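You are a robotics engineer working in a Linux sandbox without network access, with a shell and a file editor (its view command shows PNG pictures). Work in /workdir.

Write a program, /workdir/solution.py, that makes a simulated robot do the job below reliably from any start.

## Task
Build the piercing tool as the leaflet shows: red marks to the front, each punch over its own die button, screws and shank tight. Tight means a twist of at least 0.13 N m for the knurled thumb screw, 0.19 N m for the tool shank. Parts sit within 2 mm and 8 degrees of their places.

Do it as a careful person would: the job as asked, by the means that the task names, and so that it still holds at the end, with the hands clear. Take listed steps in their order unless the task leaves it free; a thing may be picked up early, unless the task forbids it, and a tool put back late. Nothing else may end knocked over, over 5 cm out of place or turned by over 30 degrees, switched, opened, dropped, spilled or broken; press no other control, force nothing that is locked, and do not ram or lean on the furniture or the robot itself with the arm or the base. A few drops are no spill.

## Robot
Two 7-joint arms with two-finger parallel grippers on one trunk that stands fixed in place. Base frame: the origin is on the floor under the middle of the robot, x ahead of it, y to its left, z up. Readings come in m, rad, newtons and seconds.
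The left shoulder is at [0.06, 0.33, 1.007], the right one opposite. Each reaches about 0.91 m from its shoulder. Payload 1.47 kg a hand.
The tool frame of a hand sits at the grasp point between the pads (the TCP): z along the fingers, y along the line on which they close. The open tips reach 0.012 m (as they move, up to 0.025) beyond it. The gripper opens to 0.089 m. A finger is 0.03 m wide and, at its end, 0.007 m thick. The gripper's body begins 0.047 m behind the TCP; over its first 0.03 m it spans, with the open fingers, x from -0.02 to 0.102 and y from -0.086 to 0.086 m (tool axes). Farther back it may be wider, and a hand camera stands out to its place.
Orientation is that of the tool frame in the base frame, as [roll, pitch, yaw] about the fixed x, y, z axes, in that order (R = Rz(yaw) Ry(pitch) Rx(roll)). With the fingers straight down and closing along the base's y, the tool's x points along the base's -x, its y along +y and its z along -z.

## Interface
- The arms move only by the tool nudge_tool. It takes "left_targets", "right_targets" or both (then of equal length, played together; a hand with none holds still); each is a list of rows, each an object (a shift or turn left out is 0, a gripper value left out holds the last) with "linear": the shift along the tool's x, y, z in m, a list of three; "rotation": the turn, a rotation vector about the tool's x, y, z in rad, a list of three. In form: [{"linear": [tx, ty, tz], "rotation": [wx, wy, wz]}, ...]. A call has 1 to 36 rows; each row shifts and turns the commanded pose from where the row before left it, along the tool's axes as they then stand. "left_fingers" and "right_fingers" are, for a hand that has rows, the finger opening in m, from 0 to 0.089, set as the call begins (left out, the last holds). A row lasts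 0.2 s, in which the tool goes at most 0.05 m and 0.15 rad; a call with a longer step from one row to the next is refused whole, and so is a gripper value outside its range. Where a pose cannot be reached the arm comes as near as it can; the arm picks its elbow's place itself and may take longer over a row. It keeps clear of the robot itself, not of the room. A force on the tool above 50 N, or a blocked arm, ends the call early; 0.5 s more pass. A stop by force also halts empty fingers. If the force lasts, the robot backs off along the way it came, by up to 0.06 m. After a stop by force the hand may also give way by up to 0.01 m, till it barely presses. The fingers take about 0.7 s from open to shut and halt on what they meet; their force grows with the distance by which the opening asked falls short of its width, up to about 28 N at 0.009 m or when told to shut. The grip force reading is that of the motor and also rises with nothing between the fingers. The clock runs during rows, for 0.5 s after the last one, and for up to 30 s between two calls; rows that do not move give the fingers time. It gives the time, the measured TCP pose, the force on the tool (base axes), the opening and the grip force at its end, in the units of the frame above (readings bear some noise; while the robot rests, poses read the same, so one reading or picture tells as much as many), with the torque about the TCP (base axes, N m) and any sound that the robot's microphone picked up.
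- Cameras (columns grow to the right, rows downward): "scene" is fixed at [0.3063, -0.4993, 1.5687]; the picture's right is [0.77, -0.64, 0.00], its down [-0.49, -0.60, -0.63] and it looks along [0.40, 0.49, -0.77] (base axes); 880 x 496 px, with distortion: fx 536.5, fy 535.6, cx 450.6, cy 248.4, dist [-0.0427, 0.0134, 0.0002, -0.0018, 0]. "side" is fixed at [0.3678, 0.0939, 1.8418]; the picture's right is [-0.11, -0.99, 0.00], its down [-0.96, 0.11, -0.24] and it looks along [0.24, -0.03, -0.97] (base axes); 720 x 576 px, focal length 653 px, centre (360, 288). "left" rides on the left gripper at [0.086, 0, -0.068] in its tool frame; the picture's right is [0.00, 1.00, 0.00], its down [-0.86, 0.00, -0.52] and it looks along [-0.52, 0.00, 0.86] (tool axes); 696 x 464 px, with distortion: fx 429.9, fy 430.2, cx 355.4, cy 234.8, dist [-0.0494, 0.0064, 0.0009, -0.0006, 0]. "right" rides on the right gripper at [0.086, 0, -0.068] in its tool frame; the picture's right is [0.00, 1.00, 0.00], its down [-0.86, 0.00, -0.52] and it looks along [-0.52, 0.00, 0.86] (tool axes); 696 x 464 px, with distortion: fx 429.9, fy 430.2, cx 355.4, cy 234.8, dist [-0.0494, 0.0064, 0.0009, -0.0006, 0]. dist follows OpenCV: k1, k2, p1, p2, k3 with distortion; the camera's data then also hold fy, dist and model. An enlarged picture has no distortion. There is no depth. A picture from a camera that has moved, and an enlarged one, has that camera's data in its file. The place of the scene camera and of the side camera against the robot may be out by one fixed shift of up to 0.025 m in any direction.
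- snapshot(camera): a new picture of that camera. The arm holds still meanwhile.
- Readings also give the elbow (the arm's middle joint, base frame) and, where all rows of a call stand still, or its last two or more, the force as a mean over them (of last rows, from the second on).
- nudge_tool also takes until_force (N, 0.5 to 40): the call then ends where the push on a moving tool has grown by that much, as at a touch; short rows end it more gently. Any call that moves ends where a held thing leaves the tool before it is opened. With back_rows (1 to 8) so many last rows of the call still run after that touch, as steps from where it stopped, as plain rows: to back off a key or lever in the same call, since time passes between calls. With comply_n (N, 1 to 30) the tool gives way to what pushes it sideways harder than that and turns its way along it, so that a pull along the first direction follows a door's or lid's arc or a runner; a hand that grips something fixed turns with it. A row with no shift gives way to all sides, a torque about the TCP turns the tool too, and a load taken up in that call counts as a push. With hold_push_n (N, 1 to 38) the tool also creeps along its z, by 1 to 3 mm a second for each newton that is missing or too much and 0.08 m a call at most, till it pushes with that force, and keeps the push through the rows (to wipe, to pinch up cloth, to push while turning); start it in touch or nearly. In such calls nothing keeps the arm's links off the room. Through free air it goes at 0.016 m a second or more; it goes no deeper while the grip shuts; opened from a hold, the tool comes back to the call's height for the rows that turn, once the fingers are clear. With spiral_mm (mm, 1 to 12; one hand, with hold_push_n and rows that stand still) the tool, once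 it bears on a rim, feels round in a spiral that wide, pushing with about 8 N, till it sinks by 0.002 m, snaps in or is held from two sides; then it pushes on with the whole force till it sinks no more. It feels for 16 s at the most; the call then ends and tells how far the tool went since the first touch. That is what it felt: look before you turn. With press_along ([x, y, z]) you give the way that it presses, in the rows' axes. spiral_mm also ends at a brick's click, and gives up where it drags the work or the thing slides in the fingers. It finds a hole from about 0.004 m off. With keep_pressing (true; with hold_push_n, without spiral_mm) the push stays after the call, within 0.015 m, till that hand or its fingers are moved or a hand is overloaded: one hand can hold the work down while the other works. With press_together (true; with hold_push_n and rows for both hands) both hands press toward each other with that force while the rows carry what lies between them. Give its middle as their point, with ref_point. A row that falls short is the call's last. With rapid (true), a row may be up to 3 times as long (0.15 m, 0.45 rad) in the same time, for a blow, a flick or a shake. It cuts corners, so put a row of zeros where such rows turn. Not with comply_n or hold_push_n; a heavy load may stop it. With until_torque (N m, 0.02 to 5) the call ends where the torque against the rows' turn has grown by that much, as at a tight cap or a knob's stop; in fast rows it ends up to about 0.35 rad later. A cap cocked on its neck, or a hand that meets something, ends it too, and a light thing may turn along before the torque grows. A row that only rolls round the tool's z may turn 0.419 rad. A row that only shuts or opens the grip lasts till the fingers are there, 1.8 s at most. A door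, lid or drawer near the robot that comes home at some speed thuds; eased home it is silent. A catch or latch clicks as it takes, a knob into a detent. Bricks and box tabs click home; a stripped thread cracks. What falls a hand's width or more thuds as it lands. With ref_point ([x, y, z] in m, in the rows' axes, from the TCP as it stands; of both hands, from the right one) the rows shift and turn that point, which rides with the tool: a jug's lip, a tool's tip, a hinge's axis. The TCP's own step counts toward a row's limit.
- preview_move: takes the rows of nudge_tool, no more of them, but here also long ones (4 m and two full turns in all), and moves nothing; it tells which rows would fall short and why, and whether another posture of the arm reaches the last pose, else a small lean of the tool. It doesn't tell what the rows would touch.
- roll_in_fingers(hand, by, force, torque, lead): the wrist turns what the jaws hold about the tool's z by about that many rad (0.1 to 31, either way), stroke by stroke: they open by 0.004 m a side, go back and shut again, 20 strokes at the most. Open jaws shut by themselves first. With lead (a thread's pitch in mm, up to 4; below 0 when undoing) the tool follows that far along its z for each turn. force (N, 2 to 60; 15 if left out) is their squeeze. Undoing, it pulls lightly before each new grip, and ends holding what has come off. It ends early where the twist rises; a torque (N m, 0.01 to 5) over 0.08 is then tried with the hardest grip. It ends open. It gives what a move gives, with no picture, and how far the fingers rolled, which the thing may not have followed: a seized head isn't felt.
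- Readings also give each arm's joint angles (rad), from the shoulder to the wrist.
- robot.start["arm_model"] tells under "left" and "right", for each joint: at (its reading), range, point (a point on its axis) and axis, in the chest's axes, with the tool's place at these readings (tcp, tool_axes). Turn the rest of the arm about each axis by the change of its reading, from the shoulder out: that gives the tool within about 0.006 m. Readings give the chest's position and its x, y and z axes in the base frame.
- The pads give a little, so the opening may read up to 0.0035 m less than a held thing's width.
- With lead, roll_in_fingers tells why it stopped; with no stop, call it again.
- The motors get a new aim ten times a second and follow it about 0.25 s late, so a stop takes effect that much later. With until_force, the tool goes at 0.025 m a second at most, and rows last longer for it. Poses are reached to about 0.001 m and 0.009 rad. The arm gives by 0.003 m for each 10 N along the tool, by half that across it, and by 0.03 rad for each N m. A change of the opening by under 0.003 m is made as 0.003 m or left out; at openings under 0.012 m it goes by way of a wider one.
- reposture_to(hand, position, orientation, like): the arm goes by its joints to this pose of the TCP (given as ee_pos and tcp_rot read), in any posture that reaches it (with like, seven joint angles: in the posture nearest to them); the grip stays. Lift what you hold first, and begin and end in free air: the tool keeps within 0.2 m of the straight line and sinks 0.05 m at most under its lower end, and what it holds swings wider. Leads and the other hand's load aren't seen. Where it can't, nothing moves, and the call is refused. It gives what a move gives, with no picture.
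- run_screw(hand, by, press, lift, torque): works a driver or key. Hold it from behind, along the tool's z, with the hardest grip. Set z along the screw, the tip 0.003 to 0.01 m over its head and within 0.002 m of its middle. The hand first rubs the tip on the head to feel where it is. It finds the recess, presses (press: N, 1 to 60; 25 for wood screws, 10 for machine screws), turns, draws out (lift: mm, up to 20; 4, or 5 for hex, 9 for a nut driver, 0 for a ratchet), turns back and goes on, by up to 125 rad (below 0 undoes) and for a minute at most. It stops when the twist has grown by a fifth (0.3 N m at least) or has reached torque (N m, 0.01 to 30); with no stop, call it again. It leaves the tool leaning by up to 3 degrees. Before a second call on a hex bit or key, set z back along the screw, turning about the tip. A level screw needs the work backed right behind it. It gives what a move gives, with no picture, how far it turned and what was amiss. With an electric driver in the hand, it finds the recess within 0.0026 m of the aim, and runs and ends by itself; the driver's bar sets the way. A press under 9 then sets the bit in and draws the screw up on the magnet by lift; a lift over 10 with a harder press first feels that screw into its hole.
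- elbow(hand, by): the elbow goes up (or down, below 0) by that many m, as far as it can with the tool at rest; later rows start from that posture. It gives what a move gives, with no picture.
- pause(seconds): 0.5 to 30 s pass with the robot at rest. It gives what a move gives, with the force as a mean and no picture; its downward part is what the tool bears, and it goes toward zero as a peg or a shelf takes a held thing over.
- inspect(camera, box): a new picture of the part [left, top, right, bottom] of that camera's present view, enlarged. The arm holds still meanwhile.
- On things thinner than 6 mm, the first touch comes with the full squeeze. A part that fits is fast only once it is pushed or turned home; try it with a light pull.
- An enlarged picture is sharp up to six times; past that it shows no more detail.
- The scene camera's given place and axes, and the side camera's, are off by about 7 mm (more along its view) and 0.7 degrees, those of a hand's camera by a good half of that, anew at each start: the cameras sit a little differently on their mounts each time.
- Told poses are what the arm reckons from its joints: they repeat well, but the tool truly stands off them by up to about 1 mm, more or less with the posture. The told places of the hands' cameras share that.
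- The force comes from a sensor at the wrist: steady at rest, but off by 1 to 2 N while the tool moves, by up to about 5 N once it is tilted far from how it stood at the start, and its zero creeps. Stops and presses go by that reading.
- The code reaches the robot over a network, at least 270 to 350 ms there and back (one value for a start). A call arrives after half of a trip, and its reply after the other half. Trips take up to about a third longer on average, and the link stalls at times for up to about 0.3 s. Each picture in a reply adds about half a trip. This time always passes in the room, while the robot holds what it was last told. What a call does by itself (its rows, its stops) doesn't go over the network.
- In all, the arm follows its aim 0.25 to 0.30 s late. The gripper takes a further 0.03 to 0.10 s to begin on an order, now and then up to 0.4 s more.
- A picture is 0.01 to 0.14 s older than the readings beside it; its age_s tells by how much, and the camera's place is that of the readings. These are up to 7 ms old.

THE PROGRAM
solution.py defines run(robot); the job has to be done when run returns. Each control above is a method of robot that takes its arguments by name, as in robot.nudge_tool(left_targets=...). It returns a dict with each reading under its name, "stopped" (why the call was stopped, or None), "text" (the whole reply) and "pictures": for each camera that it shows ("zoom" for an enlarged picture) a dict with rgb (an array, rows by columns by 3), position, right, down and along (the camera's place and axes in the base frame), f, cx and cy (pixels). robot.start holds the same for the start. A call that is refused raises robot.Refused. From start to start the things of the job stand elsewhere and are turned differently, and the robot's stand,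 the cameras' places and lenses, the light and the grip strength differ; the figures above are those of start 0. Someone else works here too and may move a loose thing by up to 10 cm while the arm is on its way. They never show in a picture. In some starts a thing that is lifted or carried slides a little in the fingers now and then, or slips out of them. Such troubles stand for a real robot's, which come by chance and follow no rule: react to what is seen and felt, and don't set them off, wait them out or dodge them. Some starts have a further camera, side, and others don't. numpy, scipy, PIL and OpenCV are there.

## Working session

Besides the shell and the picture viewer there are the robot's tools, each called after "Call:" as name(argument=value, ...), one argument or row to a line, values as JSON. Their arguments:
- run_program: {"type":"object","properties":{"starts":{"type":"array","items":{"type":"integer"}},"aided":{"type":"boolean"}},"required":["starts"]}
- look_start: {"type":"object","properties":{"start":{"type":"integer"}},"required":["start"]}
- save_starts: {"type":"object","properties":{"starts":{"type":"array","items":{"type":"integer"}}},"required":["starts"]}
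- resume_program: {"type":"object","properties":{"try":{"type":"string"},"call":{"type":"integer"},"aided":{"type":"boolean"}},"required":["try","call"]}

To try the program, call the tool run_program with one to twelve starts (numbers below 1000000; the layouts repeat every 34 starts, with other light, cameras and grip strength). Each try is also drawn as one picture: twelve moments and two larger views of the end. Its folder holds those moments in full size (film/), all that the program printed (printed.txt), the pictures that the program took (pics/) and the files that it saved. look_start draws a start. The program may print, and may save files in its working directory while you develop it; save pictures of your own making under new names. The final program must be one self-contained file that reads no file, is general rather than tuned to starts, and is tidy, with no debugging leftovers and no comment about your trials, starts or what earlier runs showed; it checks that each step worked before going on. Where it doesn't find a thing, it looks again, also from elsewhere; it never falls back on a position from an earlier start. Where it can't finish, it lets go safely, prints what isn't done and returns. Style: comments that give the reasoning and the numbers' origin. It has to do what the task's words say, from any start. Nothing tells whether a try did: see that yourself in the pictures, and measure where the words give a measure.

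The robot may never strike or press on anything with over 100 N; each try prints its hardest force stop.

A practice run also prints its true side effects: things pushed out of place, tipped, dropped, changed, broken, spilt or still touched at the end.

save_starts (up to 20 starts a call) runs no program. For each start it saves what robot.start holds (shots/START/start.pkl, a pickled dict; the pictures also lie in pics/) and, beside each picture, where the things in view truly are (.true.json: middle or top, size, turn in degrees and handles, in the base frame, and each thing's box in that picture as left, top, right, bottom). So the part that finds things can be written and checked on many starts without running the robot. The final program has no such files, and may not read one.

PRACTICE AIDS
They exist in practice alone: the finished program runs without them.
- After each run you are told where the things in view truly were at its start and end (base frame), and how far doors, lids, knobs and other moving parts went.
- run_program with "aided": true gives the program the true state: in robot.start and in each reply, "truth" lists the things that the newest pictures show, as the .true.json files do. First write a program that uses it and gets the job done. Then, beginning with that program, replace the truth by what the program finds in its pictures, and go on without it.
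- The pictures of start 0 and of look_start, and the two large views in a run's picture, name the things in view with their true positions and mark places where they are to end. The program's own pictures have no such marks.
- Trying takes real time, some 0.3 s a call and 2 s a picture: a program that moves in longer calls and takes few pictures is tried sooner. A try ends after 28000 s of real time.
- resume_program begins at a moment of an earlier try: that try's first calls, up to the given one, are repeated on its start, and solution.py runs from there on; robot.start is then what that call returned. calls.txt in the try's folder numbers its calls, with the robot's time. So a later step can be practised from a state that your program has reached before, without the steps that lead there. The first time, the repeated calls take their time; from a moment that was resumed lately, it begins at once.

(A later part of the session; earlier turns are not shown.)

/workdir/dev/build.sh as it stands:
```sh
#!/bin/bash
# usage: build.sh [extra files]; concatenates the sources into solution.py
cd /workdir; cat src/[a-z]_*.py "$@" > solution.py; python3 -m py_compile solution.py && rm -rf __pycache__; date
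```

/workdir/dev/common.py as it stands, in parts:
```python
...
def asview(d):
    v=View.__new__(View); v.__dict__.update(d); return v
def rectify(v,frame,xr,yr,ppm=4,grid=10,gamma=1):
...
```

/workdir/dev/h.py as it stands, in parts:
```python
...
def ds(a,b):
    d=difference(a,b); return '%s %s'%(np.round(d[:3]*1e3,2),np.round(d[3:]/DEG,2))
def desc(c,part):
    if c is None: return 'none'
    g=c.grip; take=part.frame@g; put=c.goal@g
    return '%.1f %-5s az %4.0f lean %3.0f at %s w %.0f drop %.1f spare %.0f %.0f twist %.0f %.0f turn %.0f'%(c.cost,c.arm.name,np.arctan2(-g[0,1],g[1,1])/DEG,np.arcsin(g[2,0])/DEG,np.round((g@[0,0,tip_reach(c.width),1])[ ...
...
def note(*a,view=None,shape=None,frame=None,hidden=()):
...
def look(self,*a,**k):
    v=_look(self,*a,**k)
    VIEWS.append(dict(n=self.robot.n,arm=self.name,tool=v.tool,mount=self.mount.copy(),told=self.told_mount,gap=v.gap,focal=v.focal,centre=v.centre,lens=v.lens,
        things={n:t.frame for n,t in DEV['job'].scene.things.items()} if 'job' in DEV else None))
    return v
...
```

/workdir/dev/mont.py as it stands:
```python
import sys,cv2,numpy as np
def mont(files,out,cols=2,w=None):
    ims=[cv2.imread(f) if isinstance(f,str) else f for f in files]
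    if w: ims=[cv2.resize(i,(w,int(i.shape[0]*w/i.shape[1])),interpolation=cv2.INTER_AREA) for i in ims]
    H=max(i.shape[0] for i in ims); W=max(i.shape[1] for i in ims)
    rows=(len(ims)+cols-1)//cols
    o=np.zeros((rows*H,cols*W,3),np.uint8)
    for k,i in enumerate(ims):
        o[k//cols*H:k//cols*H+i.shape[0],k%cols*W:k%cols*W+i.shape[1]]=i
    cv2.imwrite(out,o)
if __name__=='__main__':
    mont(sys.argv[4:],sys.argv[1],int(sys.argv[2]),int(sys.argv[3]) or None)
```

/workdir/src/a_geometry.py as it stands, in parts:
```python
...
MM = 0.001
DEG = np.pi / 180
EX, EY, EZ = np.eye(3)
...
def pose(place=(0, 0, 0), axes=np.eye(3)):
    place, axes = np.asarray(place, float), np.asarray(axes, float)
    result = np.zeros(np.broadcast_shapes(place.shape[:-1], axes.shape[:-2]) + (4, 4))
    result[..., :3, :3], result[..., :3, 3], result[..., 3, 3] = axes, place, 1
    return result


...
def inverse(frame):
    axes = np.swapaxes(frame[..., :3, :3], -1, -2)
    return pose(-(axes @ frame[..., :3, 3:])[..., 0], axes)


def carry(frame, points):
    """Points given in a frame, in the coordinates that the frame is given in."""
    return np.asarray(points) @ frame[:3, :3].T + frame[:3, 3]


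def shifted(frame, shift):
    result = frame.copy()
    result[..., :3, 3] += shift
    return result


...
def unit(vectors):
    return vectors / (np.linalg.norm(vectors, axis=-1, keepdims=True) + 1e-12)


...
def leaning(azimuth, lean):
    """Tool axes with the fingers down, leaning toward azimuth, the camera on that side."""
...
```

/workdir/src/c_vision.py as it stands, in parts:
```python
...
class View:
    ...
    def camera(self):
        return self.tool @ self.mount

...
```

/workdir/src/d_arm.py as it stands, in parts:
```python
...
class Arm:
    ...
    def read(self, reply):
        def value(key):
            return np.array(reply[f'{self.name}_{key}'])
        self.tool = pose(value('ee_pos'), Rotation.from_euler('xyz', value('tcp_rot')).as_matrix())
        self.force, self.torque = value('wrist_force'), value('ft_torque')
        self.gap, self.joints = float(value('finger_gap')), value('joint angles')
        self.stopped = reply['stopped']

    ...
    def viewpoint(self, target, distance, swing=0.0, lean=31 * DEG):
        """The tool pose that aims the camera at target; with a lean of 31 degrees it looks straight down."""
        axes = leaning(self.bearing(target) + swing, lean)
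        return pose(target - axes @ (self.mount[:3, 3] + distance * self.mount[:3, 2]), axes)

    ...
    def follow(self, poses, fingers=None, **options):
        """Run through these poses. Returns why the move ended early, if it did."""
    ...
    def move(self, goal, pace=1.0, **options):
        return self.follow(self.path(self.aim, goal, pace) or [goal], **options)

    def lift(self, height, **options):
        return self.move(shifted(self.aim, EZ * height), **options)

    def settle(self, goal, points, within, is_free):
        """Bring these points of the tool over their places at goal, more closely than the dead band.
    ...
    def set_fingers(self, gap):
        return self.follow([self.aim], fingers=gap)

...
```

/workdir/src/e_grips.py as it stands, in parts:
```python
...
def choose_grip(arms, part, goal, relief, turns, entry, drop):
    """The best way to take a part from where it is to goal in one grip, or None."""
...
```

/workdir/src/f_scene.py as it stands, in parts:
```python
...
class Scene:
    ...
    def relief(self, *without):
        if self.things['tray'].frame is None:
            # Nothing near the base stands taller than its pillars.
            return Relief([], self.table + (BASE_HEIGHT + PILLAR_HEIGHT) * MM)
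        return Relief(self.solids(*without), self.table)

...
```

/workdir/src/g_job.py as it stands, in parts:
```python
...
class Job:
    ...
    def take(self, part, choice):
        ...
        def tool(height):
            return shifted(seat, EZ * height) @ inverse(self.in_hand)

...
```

View /workdir/v/t.png

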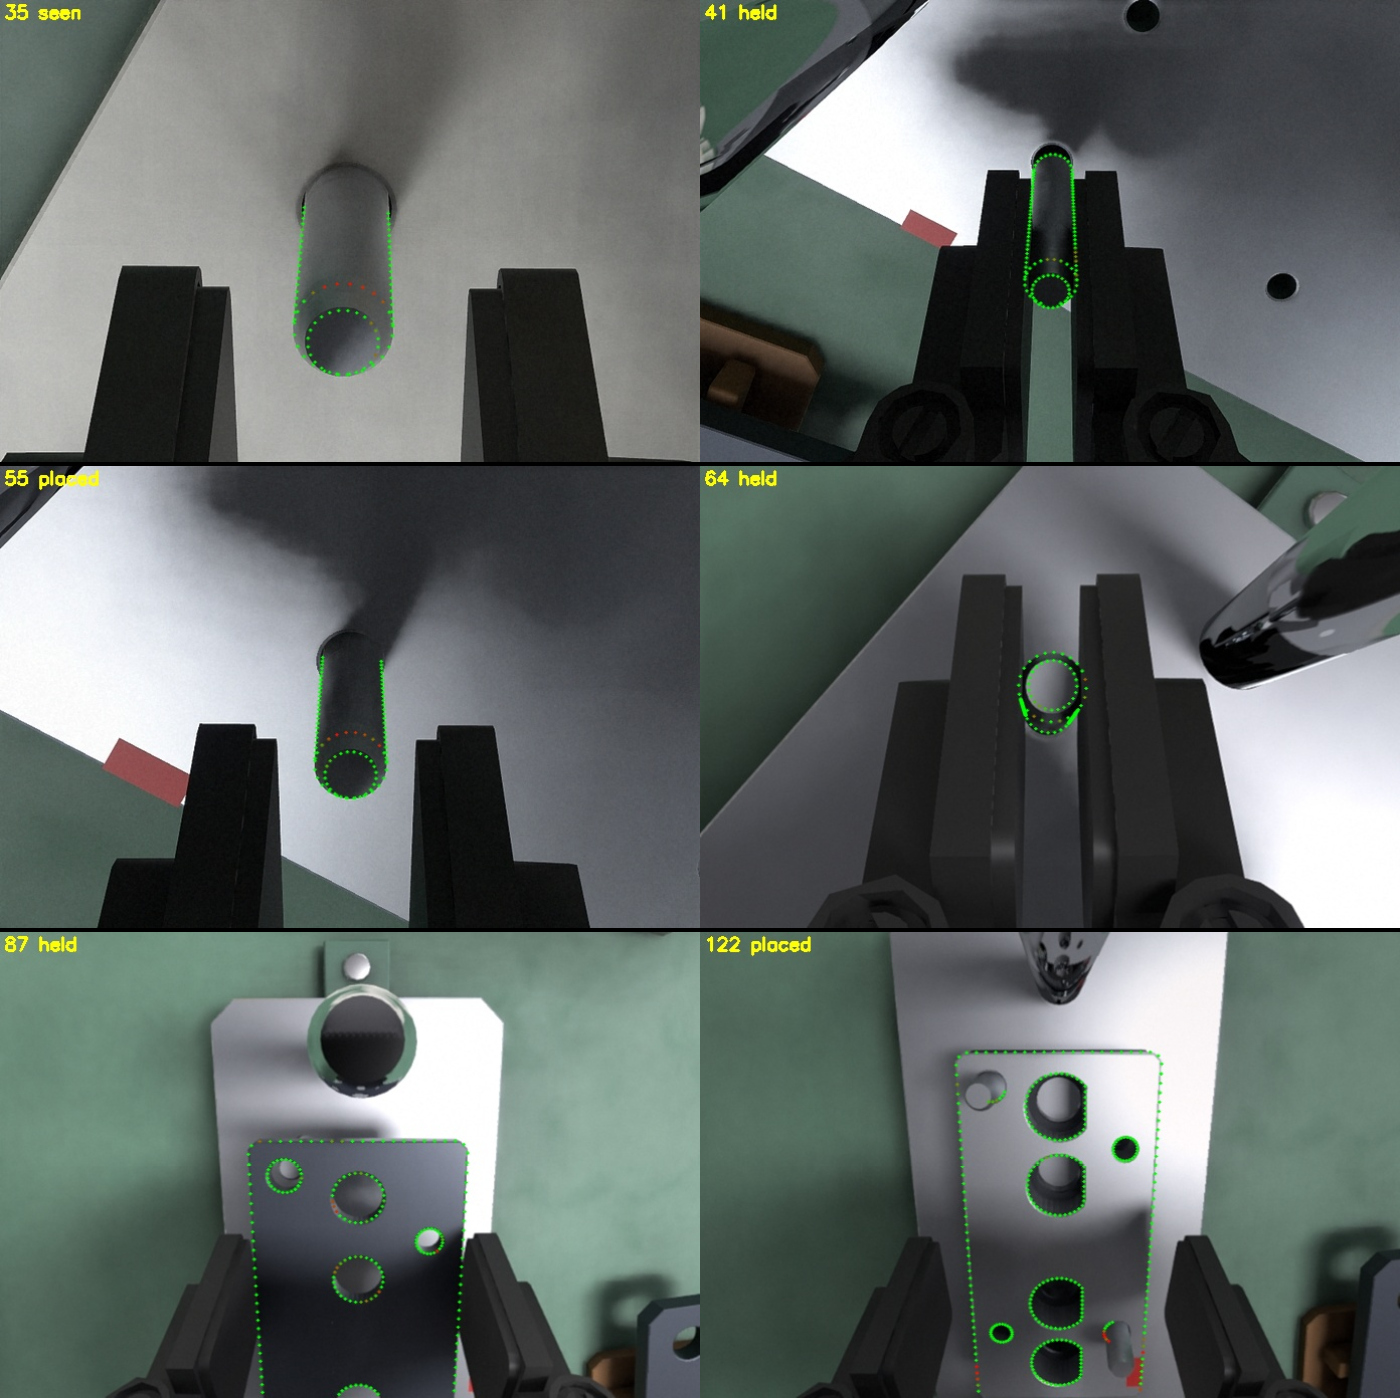

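```bash
cd /workdir; cat > dev/e7.py <<'E'
@guarded
def run(job):
    sc=job.scene; R,L=job.right,job.left; out=[]
    for name in ('left dowel pin','left thumb screw','round punch','square punch','oblong punch','triangular punch','tool shank','left die spring','square die button'):
        part=sc.things[name]; home=part.frame
        c=choose_grip([R],part,home,sc.relief(part),1,0.03,0.0); note(name,desc(c,part))
        L.parked=True; job.take(part,c); home=part.frame; R.lift(0.08); back=R.aim
        lean=np.arcsin(c.grip[2,0])
        for k,extra in enumerate((90,150) if name in('left thumb screw','tool shank','triangular punch','square die button') else (90,)):
            show=pose([0.56,-0.03,0.93],leaning(60*DEG,lean+extra*DEG*(1 if extra==90 else 0)+(90*DEG if extra!=90 else 0)))
            R.move(show); part.frame=R.tool@job.in_hand
            mid=carry(part.frame,part.shape.middle)
            L.move(L.viewpoint(mid,0.22,0. if k==0 else -70*DEG,31*DEG if k==0 else 75*DEG))
            L.follow([L.aim]); v=L.look(carry(part.frame,part.shape.hull),8*MM)
            note('side '+name,view=v,shape=part.shape,frame=part.frame); out.append((name,k,part.frame,{a:(b.astype(np.uint8) if a=='rgb' else b) for a,b in vars(v).items() if a not in('tone','fingers')}))
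        L.move(L.viewpoint(mid,0.30,0.,31*DEG))
        R.move(back); g=home@inverse(job.in_hand); R.settle(shifted(g,EZ*0.021),np.zeros((1,3)),0.3*MM,lambda a:True); R.move(shifted(R.aim,-EZ*0.02),pace=0.1,until_force=6)
        note('back',ds(g,R.tool)); R.set_fingers(c.width+0.008); job.held=None; part.frame=home; R.lift(0.05)
        pickle.dump(out,open('sides.pkl','wb'))
E
dev/build.sh dev/st.py dev/h.py dev/e7.py
```

```text
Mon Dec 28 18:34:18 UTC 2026
```

Call:
resume_program(
  try="runs/018_start2",
  call=33,
  aided=true,
)

```text
start 2: the program ran to its end; ended at 409 s after 179 calls; force stops 0; side effects: none; picture: runs/020_start2/film.png
truly, at the start (base frame, m): packing plate middle [0.606, 0.336, 0.761], turned -74.0 degrees; die plate middle [0.688, 0.36, 0.764], turned -74.0 degrees; stripper plate middle [0.771, 0.385, 0.764], turned -74.0 degrees; punch holder middle [0.861, 0.447, 0.775], turned 118.0 degrees; backing plate middle [0.568, 0.138, 0.762], turned -83.0 degrees; round die button middle [0.614, -0.127, 0.77], turned -102.0 degrees; round punch middle [0.671, -0.139, 0.772], turned -102.0 degrees; square die button middle [0.603, -0.176, 0.77], turned -102.0 degrees; square punch middle [0.661, -0.188, 0.772], turned -102.0 degrees; oblong die button middle [0.593, -0.225, 0.77], turned -102.0 degrees; oblong punch middle [0.651, -0.237, 0.772], turned -102.0 degrees; triangular die button middle [0.583, -0.274, 0.77], turned -102.0 degrees; triangular punch middle [0.641, -0.286, 0.772], turned -102.0 degrees; dowel pin middle [0.725, -0.15, 0.769], turned -102.0 degrees; die spring middle [0.784, -0.163, 0.792], turned -102.0 degrees; dowel pin middle [0.715, -0.199, 0.769], turned -102.0 degrees
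truly, at the end (base frame, m): packing plate middle [0.606, 0.336, 0.761], turned -74.0 degrees; die plate middle [0.688, 0.36, 0.764], turned -74.0 degrees; stripper plate middle [0.771, 0.385, 0.764], turned -74.0 degrees; punch holder middle [0.861, 0.447, 0.775], turned 118.0 degrees; backing plate middle [0.568, 0.138, 0.762], turned -83.0 degrees; round die button middle [0.614, -0.127, 0.77], turned -102.0 degrees; round punch middle [0.671, -0.14, 0.772], turned -103.0 degrees; square die button middle [0.604, -0.176, 0.77], turned -103.0 degrees; square punch middle [0.661, -0.188, 0.772], turned -101.0 degrees; oblong die button middle [0.593, -0.225, 0.77], turned -102.0 degrees; oblong punch middle [0.652, -0.237, 0.772], turned -100.0 degrees; triangular die button middle [0.583, -0.274, 0.77], turned -102.0 degrees; triangular punch middle [0.641, -0.286, 0.772], turned -102.0 degrees; dowel pin middle [0.725, -0.151, 0.769], turned -102.0 degrees; die spring middle [0.785, -0.163, 0.792], turned -103.0 degrees; dowel pin middle [0.715, -0.199, 0.769], turned -102.0 degrees
```

```bash
cd /workdir; cut -c1-200 runs/020_start2/log.txt | grep -v -E "down|shut"
```

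```text
33 left dowel pin 0.0 right az  -60 lean   5 at [ 0.  0. 26.] w 8 drop 0.0 spare 59 59 twist -3 -3 turn -12
35 seen [ 0.14 -0.99  0.13] [ 0.03 -0.02  0.01] 0.64
39 up [ 0.  -0.1 -0.3] 0.0082 None
44 side left dowel pin
52 back [ 0.05 -0.17 -0.6 ] [-0.06 -0.   -0.02]
54 left thumb screw 0.0 right az  -70 lean   0 at [ 0.  0. 33.] w 20 drop 0.0 spare 73 73 twist -1 -1 turn -12
56 seen [ 0.24 -2.2   0.17] [ 0.02 -0.01 -0.02] 0.58
60 up [ 0.1  0.3 -0.3] 0.0195 None
65 side left thumb screw
69 side left thumb screw
73 back [ 0.03 -0.36 -0.4 ] [0.22 0.17 0.06]
75 round punch 0.0 right az  -60 lean   0 at [ 0.  0. 40.] w 16 drop 0.0 spare 83 83 twist -1 -1 turn -12
77 seen [ 0.13 -0.55  0.23] [ 0.02 -0.04  0.02] 0.63
81 up [ 0.1 -0.5 -0.3] 0.0156 None
86 side round punch
90 back [ 0.51  0.2  -1.  ] [-0.05 -0.11 -0.  ]
92 square punch 0.0 right az  -70 lean   0 at [ 0.  0. 40.] w 16 drop 0.0 spare 106 106 twist 5 5 turn -12
94 seen [-0.08 -0.66  0.18] [-0.01 -0.01  0.48] 0.67
98 up [ 0.3 -0.2 -0.4] 0.016 None
103 side square punch
111 back [-0.13 -0.08 -0.8 ] [-0.09 -0.4  -0.11]
113 oblong punch 0.0 right az  -70 lean   0 at [ 0.  0. 40.] w 16 drop 0.0 spare 125 125 twist 1 1 turn -12
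115 seen [-0.02 -0.7   0.21] [ 0.   -0.02  0.25] 0.7
119 up [ 0.3 -0.4  0.1] 0.016 None
124 side oblong punch
129 back [ 0.18 -0.09 -0.8 ] [-0.07  0.11 -0.23]
131 triangular punch 0.0 right az  -70 lean   0 at [ 0.  0. 40.] w 16 drop 0.0 spare 140 140 twist -4 -4 turn -12
133 seen [-0.35 -0.54  0.23] [-0.02  0.04 -0.23] 0.67
137 up [ 0.5 -0.2 -0.1] 0.016 None
142 side triangular punch
146 side triangular punch
150 back [ 0.04 -0.65 -0.4 ] [0.1  0.   0.11]
152 tool shank 0.0 right az  -60 lean   5 at [ 0.  0. 13.] w 25 drop 0.0 spare 44 44 twist -14 -14 turn -12
154 seen [-0.05 -1.02  0.25] [ 0.05 -0.06 -0.03] 0.55
158 up [ 0.5 -0.6 -1. ] 0.025 None
163 side tool shank
167 side tool shank
171 back [ 0.45 -0.45 -0.46] [-0.13  0.11  0.06]
173 left die spring 0.1 right az  -80 lean  15 at [ 0.  0. 28.] w 26 drop 0.0 spare 47 47 twist 16 16 turn -12
175 seen [-0.43 -0.56 -0.08] [-0.1  -0.08 -0.06] 0.81
179 up [ 0.  -0.5 -0.3] 0.0257 None
184 side left die spring
189 back [ 0.76  0.68 -0.42] [ 0.12 -0.    0.13]
191 square die button 0.0 right az  -60 lean   0 at [0. 0. 6.] w 17 drop 0.0 spare 160 160 twist -2 -2 turn -12
193 seen [ 0.28 -1.53  0.02] [ 0.04 -0.   -0.04] 0.76
197 up [ 0.5 -0.5  0. ] 0.0175 None
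202 side square die button
206 side square die button
210 back [ 0.25  0.26 -0.9 ] [ 0.05 -0.11  0.06]
```

```bash
cd /workdir; cat > dev/m16.py <<'E'
exec(open('/workdir/dev/common.py').read())
S=pickle.load(open('runs/020_start2/sides.pkl','rb')); ims=[]; ends=[]
for name,k,fr,d in S:
    v=asview(d); v.rgb=v.rgb.astype(np.float32)
    if k==0:
        eye=v.camera[:3,3]; z=fr[:3,2]; n=unit(np.cross(z,np.cross(eye-carry(fr,[0,0,.02]),z))); x=np.cross(z,n)
        f=pose(fr[:3,3],np.stack([x,z,n],1)); ims.append(rectify(v,f,(-15,15),(-6,60),ppm=6,grid=5,gamma=0.7))
    else: ends.append(cv2.resize(v.rgb[...,::-1].astype(np.uint8),(405,270)))
a=np.hstack(ims); b=np.hstack(ends); cv2.imwrite('v/t.png',np.vstack([a,b[:,:a.shape[1]]]))
E
python3 dev/m16.py
```

```text
(no output)
```

View /workdir/v/t.png

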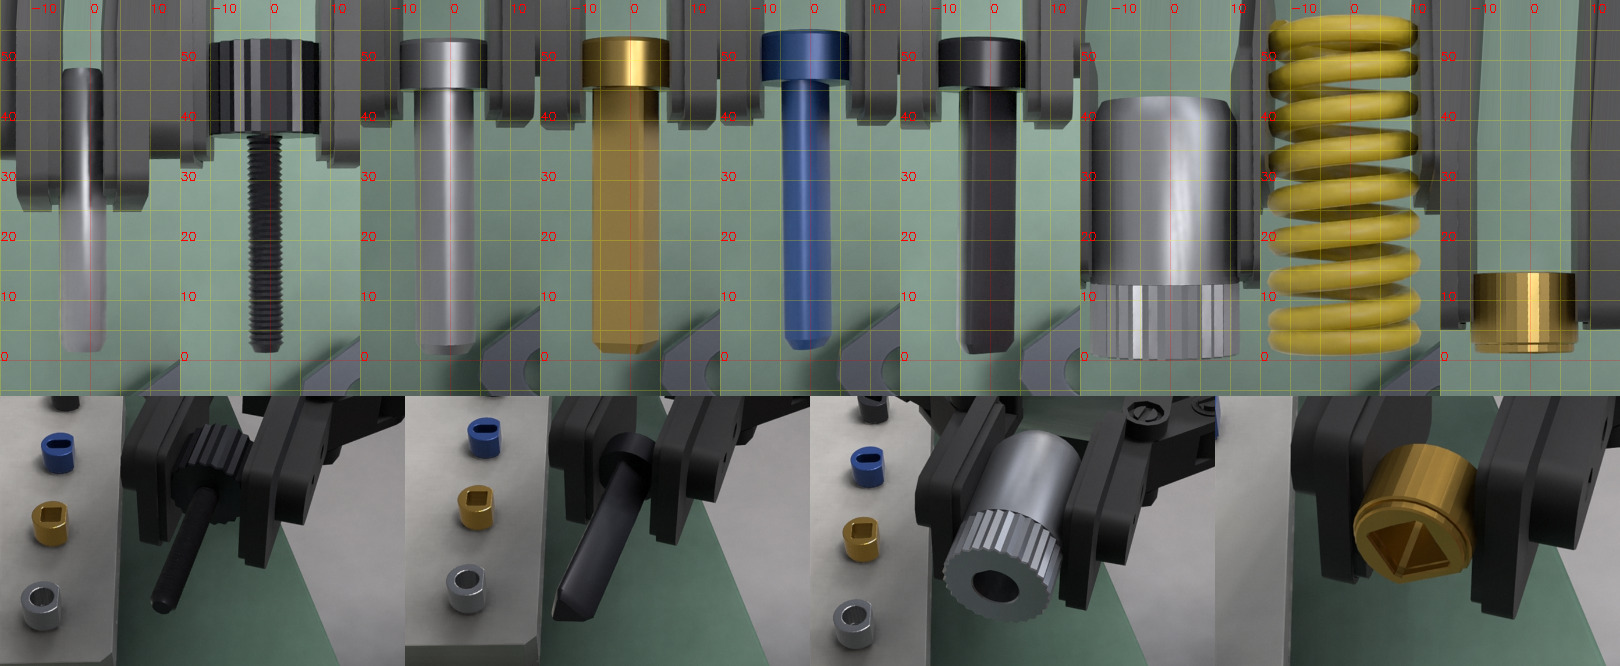

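```bash
cd /workdir; cat > dev/m16.py <<'E'
exec(open('/workdir/dev/common.py').read())
S=pickle.load(open('runs/020_start2/sides.pkl','rb')); lo=[]; hi=[]
for name,k,fr,d in S:
    v=asview(d); v.rgb=v.rgb.astype(np.float32)
    if k==0 and 'spring' not in name:
        eye=v.camera[:3,3]; z=fr[:3,2]; n=unit(np.cross(z,np.cross(eye-carry(fr,[0,0,.02]),z))); x=np.cross(z,n)
        f=pose(fr[:3,3],np.stack([x,z,n],1)); w=(-13,2) if 'shank' in name or 'button' in name else (-9,6)
        top={'dowel':47,'screw':52,'punch':52,'shank':42,'button':13}; t=[b for a,b in top.items() if a in name][0]
        print(name,np.round(carry(inverse(fr),eye)*1e3))
        lo.append(rectify(v,f,w,(-2,8),ppm=14,grid=2,gamma=0.7)); hi.append(rectify(v,f,(w[0]-3,w[1]-3),(t-10,t+4),ppm=14,grid=2,gamma=0.6))
cv2.imwrite('v/t.png',np.vstack([np.hstack(hi),np.hstack(lo)]))
E
python3 dev/m16.py
```

```text
left dowel pin [-109.  191.   22.]
left thumb screw [-75. 207.  23.]
round punch [-110.  190.   25.]
square punch [-75. 206.  25.]
oblong punch [-74. 207.  26.]
triangular punch [-75. 207.  25.]
tool shank [-109.  191.   20.]
square die button [-111.  191.    5.]
```

View /workdir/v/t.png

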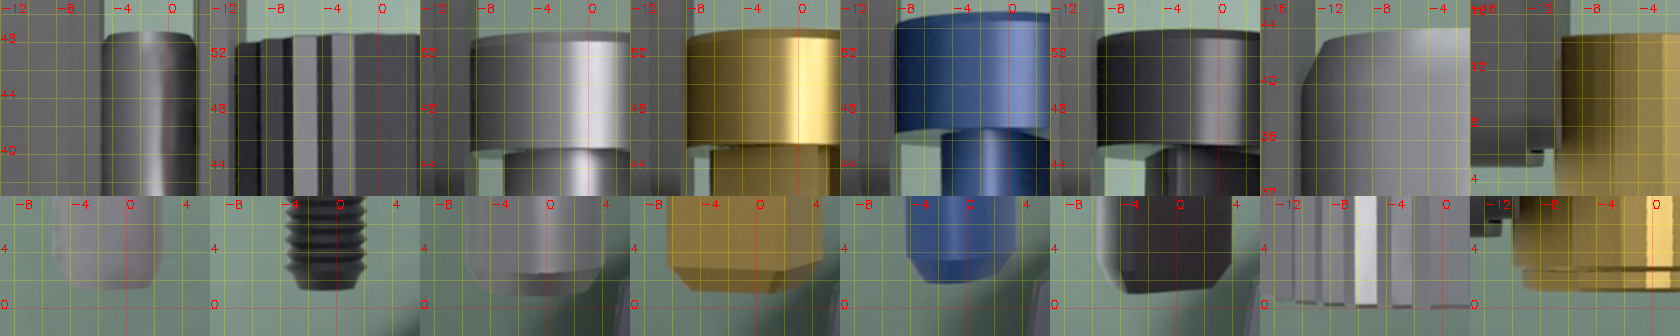

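```bash
cd /workdir && ls && ls src dev && cat src/a_geometry.py src/b_parts.py
```

```text
dev
pics
runs
shots
solution.py
src
start0
v
dev:
build.sh
common.py
e1.py
e2.py
e3.py
e4.py
e5.py
e6.py
e7.py
h.py
k1.py
kin0.py
lib0.py
m1.py
m10.py
m11.py
m12.py
m13.py
m14.py
m15.py
m16.py
m2.py
m3.py
m4.py
m5.py
m6.py
m7.py
m8.py
m9.py
mont.py
st.py
state.sh

src:
a_geometry.py
b_parts.py
c_vision.py
d_arm.py
e_grips.py
f_scene.py
g_job.py
from collections import namedtuple
from copy import copy
from itertools import product

import cv2
import numpy as np
from scipy import fft, ndimage
from scipy.optimize import least_squares
from scipy.spatial.transform import Rotation

MM = 0.001
DEG = np.pi / 180
EX, EY, EZ = np.eye(3)


class Trouble(Exception):
    """A step did not work out as planned."""


# ---------------------------------------------------------------- geometry
# A pose is a 4 x 4 matrix; stacks of poses have leading axes.

def turn(vector):
    return Rotation.from_rotvec(vector).as_matrix()


def turn_vector(matrix):
    return Rotation.from_matrix(matrix).as_rotvec()


def pose(place=(0, 0, 0), axes=np.eye(3)):
    place, axes = np.asarray(place, float), np.asarray(axes, float)
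    result = np.zeros(np.broadcast_shapes(place.shape[:-1], axes.shape[:-2]) + (4, 4))
    result[..., :3, :3], result[..., :3, 3], result[..., 3, 3] = axes, place, 1
    return result


def at_mm(x=0, y=0, z=0, yaw=0):
    return pose(np.array([x, y, z]) * MM, turn(EZ * yaw))


def inverse(frame):
    axes = np.swapaxes(frame[..., :3, :3], -1, -2)
    return pose(-(axes @ frame[..., :3, 3:])[..., 0], axes)


def carry(frame, points):
    """Points given in a frame, in the coordinates that the frame is given in."""
    return np.asarray(points) @ frame[:3, :3].T + frame[:3, 3]


def shifted(frame, shift):
    result = frame.copy()
    result[..., :3, 3] += shift
    return result


def turned_about(frame, point, vector):
    axes = turn(vector)
    return pose(point - axes @ point, axes) @ frame


def unit(vectors):
    return vectors / (np.linalg.norm(vectors, axis=-1, keepdims=True) + 1e-12)


def wrap(angle, period=2 * np.pi):
    return (angle + period / 2) % period - period / 2


def yaw_of(frame):
    return np.arctan2(frame[..., 1, 0], frame[..., 0, 0])


def tilt_of(frame):
    return np.arccos(np.clip(frame[..., 2, 2], -1, 1))


def on_floor(frame, height):
    """The level pose under a frame, at that height."""
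    return pose([*frame[:2, 3], height], turn(yaw_of(frame) * EZ))


def changed(frame, change):
    """A pose shifted along and turned about its own axes by six numbers."""
    return frame @ pose(change[:3], turn(change[3:]))


def difference(one, other):
    """The six numbers that change one pose into the other."""
    step = inverse(one) @ other
    return np.r_[step[:3, 3], turn_vector(step[:3, :3])]


def spread_in(frame, doubt):
    """Doubts along and about the axes that a frame is given in, as a covariance in its own."""
    back = inverse(frame)
    axes = back[:3, :3]
    adjoint = np.block([[axes, np.cross(back[:3, 3], axes.T).T], [np.zeros((3, 3)), axes]])
    return adjoint @ np.diag(np.square(doubt)) @ adjoint.T


def apart(one, other):
    """Distance and angle between two poses."""
    return np.linalg.norm(difference(one, other).reshape(2, 3), axis=1)


def leaning(azimuth, lean):
    """Tool axes with the fingers down, leaning toward azimuth, the camera on that side."""
    azimuth, lean = np.broadcast_arrays(azimuth, lean)
    out = np.stack([np.cos(azimuth), np.sin(azimuth), 0 * azimuth], -1)
    cos, sin = np.cos(lean)[..., None], np.sin(lean)[..., None]
    x, z = cos * out + sin * EZ, sin * out - cos * EZ
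    return np.stack([x, np.cross(z, x), z], -1)


class Solid:
    """A box, or a cylinder about its z, for clearances and lines of sight."""

    def __init__(self, frame, half, round_=False):
        self.frame, self.half, self.round = frame, np.asarray(half, float), round_

    def moved(self, frame):
        return Solid(frame @ self.frame, self.half, self.round)

    def distance(self, points):
        local = np.abs((points - self.frame[:3, 3]) @ self.frame[:3, :3])
        if self.round:
            local = np.stack([np.hypot(local[..., 0], local[..., 1]), local[..., 2]], -1)
        over = local - (self.half[1:] if self.round else self.half)
        return np.linalg.norm(np.maximum(over, 0), axis=-1) + np.minimum(over.max(-1), 0)

    def cut(self, starts, rays, grow=0.0):
        """At what share of their length rays enter and leave the solid, grown by that much."""
        start = (starts - self.frame[:3, 3]) @ self.frame[:3, :3]
        ray = rays @ self.frame[:3, :3] + 1e-9
        half = self.half + grow
        one, other = (-half - start) / ray, (half - start) / ray
        enter, leave = np.minimum(one, other).max(-1), np.maximum(one, other).min(-1)
        if self.round:
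            start, ray = start[..., :2], ray[..., :2]
            square = (ray ** 2).sum(-1)
            middle = -(ray * start).sum(-1) / square
            spread = middle ** 2 - ((start ** 2).sum(-1) - half[0] ** 2) / square
            spread = np.where(spread > 0, np.sqrt(np.abs(spread)), -np.inf)
            enter, leave = np.maximum(enter, middle - spread), np.minimum(leave, middle + spread)
        return enter, leave

    def hides(self, eye, points, grow):
        enter, leave = self.cut(eye, points - eye, grow)
        return np.maximum(enter, 0) < np.minimum(leave, 1)

    def surface(self, spacing):
        """Points all over the solid's surface."""
        least = 3 if self.round else 2
        lines = [np.linspace(-h, h, max(least, int(np.ceil(2 * h / spacing)) + 1)) for h in self.half]
        grid = np.stack(np.meshgrid(*lines, indexing='ij'), -1).reshape(-1, 3)
        grid = grid[(np.abs(grid) > self.half - 1e-9).any(1)]
        if self.round:
            flat = grid[:, :2]
            flat *= (np.abs(flat).max(1) / (np.linalg.norm(flat, axis=1) + 1e-12))[:, None]
        return carry(self.frame, grid)


def box(x, y, z):
    """A box between pairs of limits in mm."""
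    limits = np.array([x, y, z], float) * MM
    return Solid(pose(limits.mean(1)), np.abs(limits[:, 1] - limits[:, 0]) / 2)


def post(diameter, z, x=0, y=0):
    """An upright cylinder; measures in mm."""
    half = np.array([diameter, diameter, z[1] - z[0]]) * MM / 2
    return Solid(at_mm(x, y, (z[0] + z[1]) / 2), half, True)


class Relief:
    """The height of all that stands on the table, on a grid of 1 mm.

    What lies above the relief can be reached, and left again, straight from above.
    """
    CORNER, SIZE = np.array([0.25, -0.75]), np.array([900, 1500])

    def __init__(self, solids, floor):
        heights = np.full(self.SIZE, floor, np.float32)
        for solid in solids:
            middle = solid.frame[:2, 3] - self.CORNER
            extent = np.abs(solid.frame[:2, :3]) @ solid.half
            low, high = np.clip(np.array([middle - extent, middle + extent]) / MM + [[0], [2]],
                                0, self.SIZE).astype(int)
            cells = np.moveaxis(np.mgrid[low[0]:high[0], low[1]:high[1]], 0, -1)
            enter, leave = solid.cut(np.insert(cells * MM + self.CORNER, 2, 0, -1), EZ)
            patch = heights[low[0]:high[0], low[1]:high[1]]
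            np.maximum(patch, np.where(enter < leave, leave, floor), out=patch)
        self.widened = {0: heights}

    def rise(self, frames, points, clearance):
        """How far each frame must rise for its points to clear all within so many mm sideways."""
        if clearance not in self.widened:
            # A square and a diamond together widen by a regular octagon.
            square = round(0.41 * clearance)
            heights = cv2.dilate(self.widened[0], np.ones((2 * square + 1,) * 2))
            self.widened[clearance] = cv2.dilate(
                heights, cv2.getStructuringElement(cv2.MORPH_CROSS, (3, 3)), iterations=clearance - square)
        grid = (shifted(frames, -np.r_[self.CORNER, 0]).reshape(-1, 4, 4)[:, :3] / MM).astype(np.float32)
        points = np.insert(points, 3, 1, 1).T.astype(np.float32)
        result = np.zeros(len(grid))
        for first in range(0, len(grid), 100):
            x, y, z = np.swapaxes(grid[first:first + 100] @ points, 0, 1)
            under = cv2.remap(self.widened[clearance], y, x, cv2.INTER_NEAREST, borderMode=cv2.BORDER_REPLICATE)
            result[first:first + 100] = (under - z * MM).max(1)
        return result.reshape(frames.shape[:-2])


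# ---------------------------------------------------------------- the parts
# Measures are in mm, taken from enlarged pictures of the parts. In the frame of
# a part x runs to the right and y to the rear as the leaflet shows it; the
# origin is the middle of its underside (of the top face for the base and the tray).

def circle(diameter, x=0, y=0):
    angles = np.linspace(0, 2 * np.pi, 48, endpoint=False)
    return np.stack([np.cos(angles), np.sin(angles)], 1) * diameter / 2 + [x, y]


def chamfered(length, width, chamfer, x=0):
    a, b, c = length / 2, width / 2, chamfer
    half = np.array([[a, c - b], [a, b - c], [a - c, b], [c - a, b]])
    return np.vstack([half, -half]) + [x, 0]


def flatted(diameter, flat, x=0):
    """A circle with a flat at its front, as the die buttons and their seats have."""
    points = circle(diameter, x)
    points[:, 1] = np.maximum(points[:, 1], -flat)
    return points


def profile(kind, play, x=0):
    """The cutting profile of a punch, widened all round by play."""
    corners, radius = {'round': ([[0, 0]], 5), 'oblong': ([[0, 3], [0, -3]], 3),
                       'square': ([[4, 4], [-4, 4], [-4, -4], [4, -4]], 0.5),
                       'triangular': ([[0, 4.3], [-4.2, -3.2], [4.2, -3.2]], 0.8)}[kind]
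    points = (np.array(corners)[:, None] + circle(2 * (radius + play))).reshape(-1, 2)
    return cv2.convexHull(points.astype(np.float32))[:, 0] + np.array([x, 0.0])


RED, WARM, GREY = range(3)


class Shape:
    """What a thing looks like and the room that it takes.

    loops: (outline, height) of edges seen from above. walls: (outline, low, high) of
    upright walls, which show their two sides and the near half of their lower edge.
    mark: the middle of the red mark. hue: the colour of the face within the first loop.
    """

    def __init__(self, solids, loops, walls=(), mark=None, hue=GREY):
        self.solids, self.walls, self.hue = solids, walls, hue
        self.mark = None if mark is None else (mark + np.outer([-3, 0, 3], EX)) * MM
        points, tangents, index = [], [], []
        for number, (corners, z) in enumerate(list(loops) + [wall[:2] for wall in walls]):
            closed = np.vstack([corners, corners[:1]])
            run = np.r_[0, np.cumsum(np.linalg.norm(np.diff(closed, axis=0), axis=1))]
            # Long outlines are sampled more thinly, so that the holes keep their say.
            count = int(np.clip(run[-1] / 1.5, 24, 130))
            where = (np.arange(count) + 0.5) * run[-1] / count
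            on = [np.stack([np.interp(where + ahead, run, closed[:, 0]),
                            np.interp(where + ahead, run, closed[:, 1]), 0 * where + z], 1)
                  for ahead in (0, -0.3, 0.3)]
            points.append(on[0] * MM)
            tangents.append(unit(on[2] - on[1]))
            index.append(np.full(count, number))
        self.points, self.tangents, self.loop = map(np.concatenate, (points, tangents, index))
        self.under = self.loop >= len(loops)
        rim = self.loop == 0
        self.face = self.points[rim] + 3 * MM * np.cross(EZ, self.tangents[rim])
        self.hull = np.vstack([solid.surface(np.inf) for solid in solids])
        self.middle = (self.hull.min(0) + self.hull.max(0)) / 2

    def edges(self, eye):
        """Points, directions and loop numbers of the edges that are turned to the eye."""
        facing = (np.cross(self.tangents, EZ) * (eye - self.points)).sum(1) > 0
        keep = ~self.under | facing | (eye[2] < self.points[:, 2])
        points, tangents, loops = [self.points[keep]], [self.tangents[keep]], [self.loop[keep]]
        for number, (corners, low, high) in enumerate(self.walls):
            sight = (corners - eye[:2] / MM) @ [1, 1j]
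            angles = np.angle(sight / sight.mean())
            if np.ptp(angles) < 2:
                heights = np.arange(low + 0.7, high, 1.4)
                for corner in corners[[angles.argmin(), angles.argmax()]]:
                    points.append((np.r_[corner, 0] + heights[:, None] * EZ) * MM)
                    tangents.append(np.tile(EZ, (len(heights), 1)))
                    loops.append(np.full(len(heights), -1 - number))
        return np.vstack(points), np.vstack(tangents), np.concatenate(loops)


STATIONS = {'round': -43, 'square': -20, 'oblong': 20, 'triangular': 43}
DOWEL_HOLES = [(-31, -19), (49, 19)]
SCREW_HOLES = [(-31, 19), (31, -19)]
PILLARS = [-78, 78]
PILLAR_HEIGHT = 98
BASE_HEIGHT = 22
TRAY_HEIGHT = 24


def plate(length, width, height, chamfer, holes, marked=True, solids=(), loops=(), hue=GREY):
    faces = [(outline, height) for outline in [chamfered(length, width, chamfer)] + holes]
    body = box((-length / 2, length / 2), (-width / 2, width / 2), (0, height))
    return Shape([body, *solids], faces + list(loops),
                 mark=(-47, 2.5 - width / 2, height) if marked else None, hue=hue)


def fixing_holes(dowel=8.7, screw=7):
    return [circle(dowel, *at) for at in DOWEL_HOLES] + [circle(screw, *at) for at in SCREW_HOLES]


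def stand(length, width, rail_x, rail_length):
    """A board with two rails, on which plates wait."""
    rails = [box((x - 4, x + 4), (-rail_length / 2, rail_length / 2), (6, 18)) for x in (-rail_x, rail_x)]
    return Shape([box((-length / 2, length / 2), (-width / 2, width / 2), (0, 6))] + rails,
                 [(chamfered(length, width, 4), 6)]
                 + [(chamfered(8, rail_length, 0.1, x), 18) for x in (-rail_x, rail_x)], hue=WARM)


BASE = Shape(
    [box((-100, 100), (-50, 50), (-BASE_HEIGHT, 0)), box((-122, 122), (-12, 12), (-BASE_HEIGHT, -6))]
    + [post(14, (0, PILLAR_HEIGHT), x) for x in PILLARS],
    [(outline, 0) for outline in [chamfered(200, 100, 8)] + fixing_holes(8.2, 6.7)], mark=(-47, -47.5, 0))
PACKING = plate(116, 56, 6, 2, fixing_holes(8.8, 7.1) + [circle(13.5, x) for x in STATIONS.values()])
DIE = plate(116, 56, 13, 2, fixing_holes() + [flatted(18.7, 7.3, x) for x in STATIONS.values()])
STRIPPER = plate(116, 56, 12, 2, fixing_holes() + [profile(k, 0.75, x) for k, x in STATIONS.items()],
                 hue=WARM)
HOLDER = plate(190, 46, 12, 6,
               [circle(14.5, x) for x in PILLARS] + [profile(k, 0.3, x) for k, x in STATIONS.items()],
               solids=[post(10, (12, 34))], loops=[(circle(9), 34)])
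BACKING = plate(190, 36, 8, 6, [circle(15.3, x) for x in PILLARS] + [circle(11.4)], marked=False)
RACK = stand(116, 336, 39, 326)
STAND = stand(120, 60, 41, 46)

DOWEL = Shape([post(8, (0, 44.5)), post(5.6, (44.5, 47))], [(circle(5.6), 47), (circle(8), 44.5)],
              [(circle(8), 2.5, 44.5)])
SCREW = Shape([post(19.3, (34, 50)), post(6, (0, 34))], [(circle(19.3), 50)],
              [(circle(19.3), 34, 50), (circle(6), 0.5, 34)])
SPRING = Shape([post(25.6, (0, 56))], [(circle(25.6), 53.5), (circle(16), 53.5)], [(circle(25.6), 2.5, 53.5)])
SHANK = Shape([post(25, (0, 39)), post(21, (39, 42))], [(circle(21), 42), (circle(25), 39)],
              [(circle(25), 0, 39)])
BUTTONS = {kind: Shape([post(14, (0, 13)), post(17.4, (0, 13), y=0.3)],
                       [(flatted(17.8, 6.9), 13), (profile(kind, 0.5), 13)], [(flatted(18, 7), 0, 13)])
           for kind in STATIONS}
PUNCHES = {kind: Shape([post(16, (45, 51)), post(14, (51, 52)), post(6, (0, 45))],
                       [(circle(14), 52), (circle(16), 51)],
                       [(circle(16), 45, 51), (profile(kind, 0), 1, 45)])
           for kind in STATIONS}

# Where the small parts wait on the tray; the long ones stand 18 mm deep in holes.
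COLUMNS = [-75, -25, 25, 75]
TRAY_PLACES = {
    **{f'{kind} die button': (x, -110, 0) for kind, x in zip(STATIONS, COLUMNS)},
    **{f'{kind} punch': (x, -50.5, -18) for kind, x in zip(STATIONS, COLUMNS)},
    'left dowel pin': (-75, 5, -18), 'right dowel pin': (-25, 5, -18),
    'left thumb screw': (25, 5, -18), 'right thumb screw': (75, 5, -18),
    'left die spring': (-75, 65, 0), 'right die spring': (-17, 65, 0), 'tool shank': (40, 65, 0)}
TRAY = Shape([box((-100, 100), (-140, 140), (-TRAY_HEIGHT, 0))], [(chamfered(200, 280, 4), 0)])
# The leaflet is known by its foot; it leans back by 29 degrees.
LEAFLET = Shape([box((-225, 225), (-3, 100), (0, 310)).moved(pose(axes=turn(-29 * DEG * EX)))],
                [(np.array([[-213, 0], [213, 0]]), 0)])
LEAFLET.face = np.linspace([-0.213, 0.008, 0], [0.213, 0.008, 0], 40)


# ---------------------------------------------------------------- the hand
OPEN = 0.089


def tip_reach(gap):
    """How far the fingertips are beyond the TCP: they swing on links of 55 mm."""
    return (np.sqrt(55 ** 2 - (gap / MM / 2 - 9) ** 2) - 30) * MM


def finger_solids(gap):
    """The fingers and their links in the tool's frame, as the other hand's camera shows them."""
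    inner, tip = gap / MM / 2, tip_reach(gap) / MM
    elbow = 59 + 0.38 * (gap / MM - 18) - inner
    pieces = [(15.2, (-0.2, 3), (-42, 0.3)), (16.3, (2, 7), (-42, -1)), (10, (7, 14), (-42, -4)), (9, (14, 20), (-45, -22)),
              (15, (2, 18), (-65, -37)), (8, (14, 32), (-68, -42)), (8, (30, elbow), (-90, -56))]
    return [box((-x, x), side * np.add(y, inner), np.add(z, tip)) for x, y, z in pieces for side in (-1, 1)]


# The two edges of each open pad that the hand camera sees against the room, in a
# frame between the pads with y toward the tips.
PADS = Shape([box((-15, 15), (-19, 19), (z, 1.06 * z)) for z in (-44.45, 44.45)],
             [(np.array(edge), z) for z in (-44.45, 44.45) for edge in ([[-15, 2], [-15, 16]], [[-12, 19], [12, 19]])])
PADS_ON_TOOL = pose(EZ * (tip_reach(OPEN) - 19 * MM), turn(EX * np.pi / 2))
# The gripper's body, its plug, the camera and the wrist, whose knuckle may stand to any side.
HAND_BODY = [box((-23, 31), (-53, 53), (-75, -44)), box((-38, 38), (-53, 53), (-150, -75)),
             box((-50, -30), (-15, 15), (-118, -81)), box((68, 103), (-15, 15), (-110, -48)),
             post(100, (-200, -150)), post(240, (-295, -200))]
BODY_POINTS = np.vstack([solid.surface(22 * MM if solid.round else 11 * MM) for solid in HAND_BODY])


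def hand_points(*gaps):
    """Points all over the hand, closer together than the thinnest obstacle, with the fingers at each gap."""
    return np.vstack([BODY_POINTS] + [solid.surface(7 * MM) for gap in gaps for solid in finger_solids(gap)])
```

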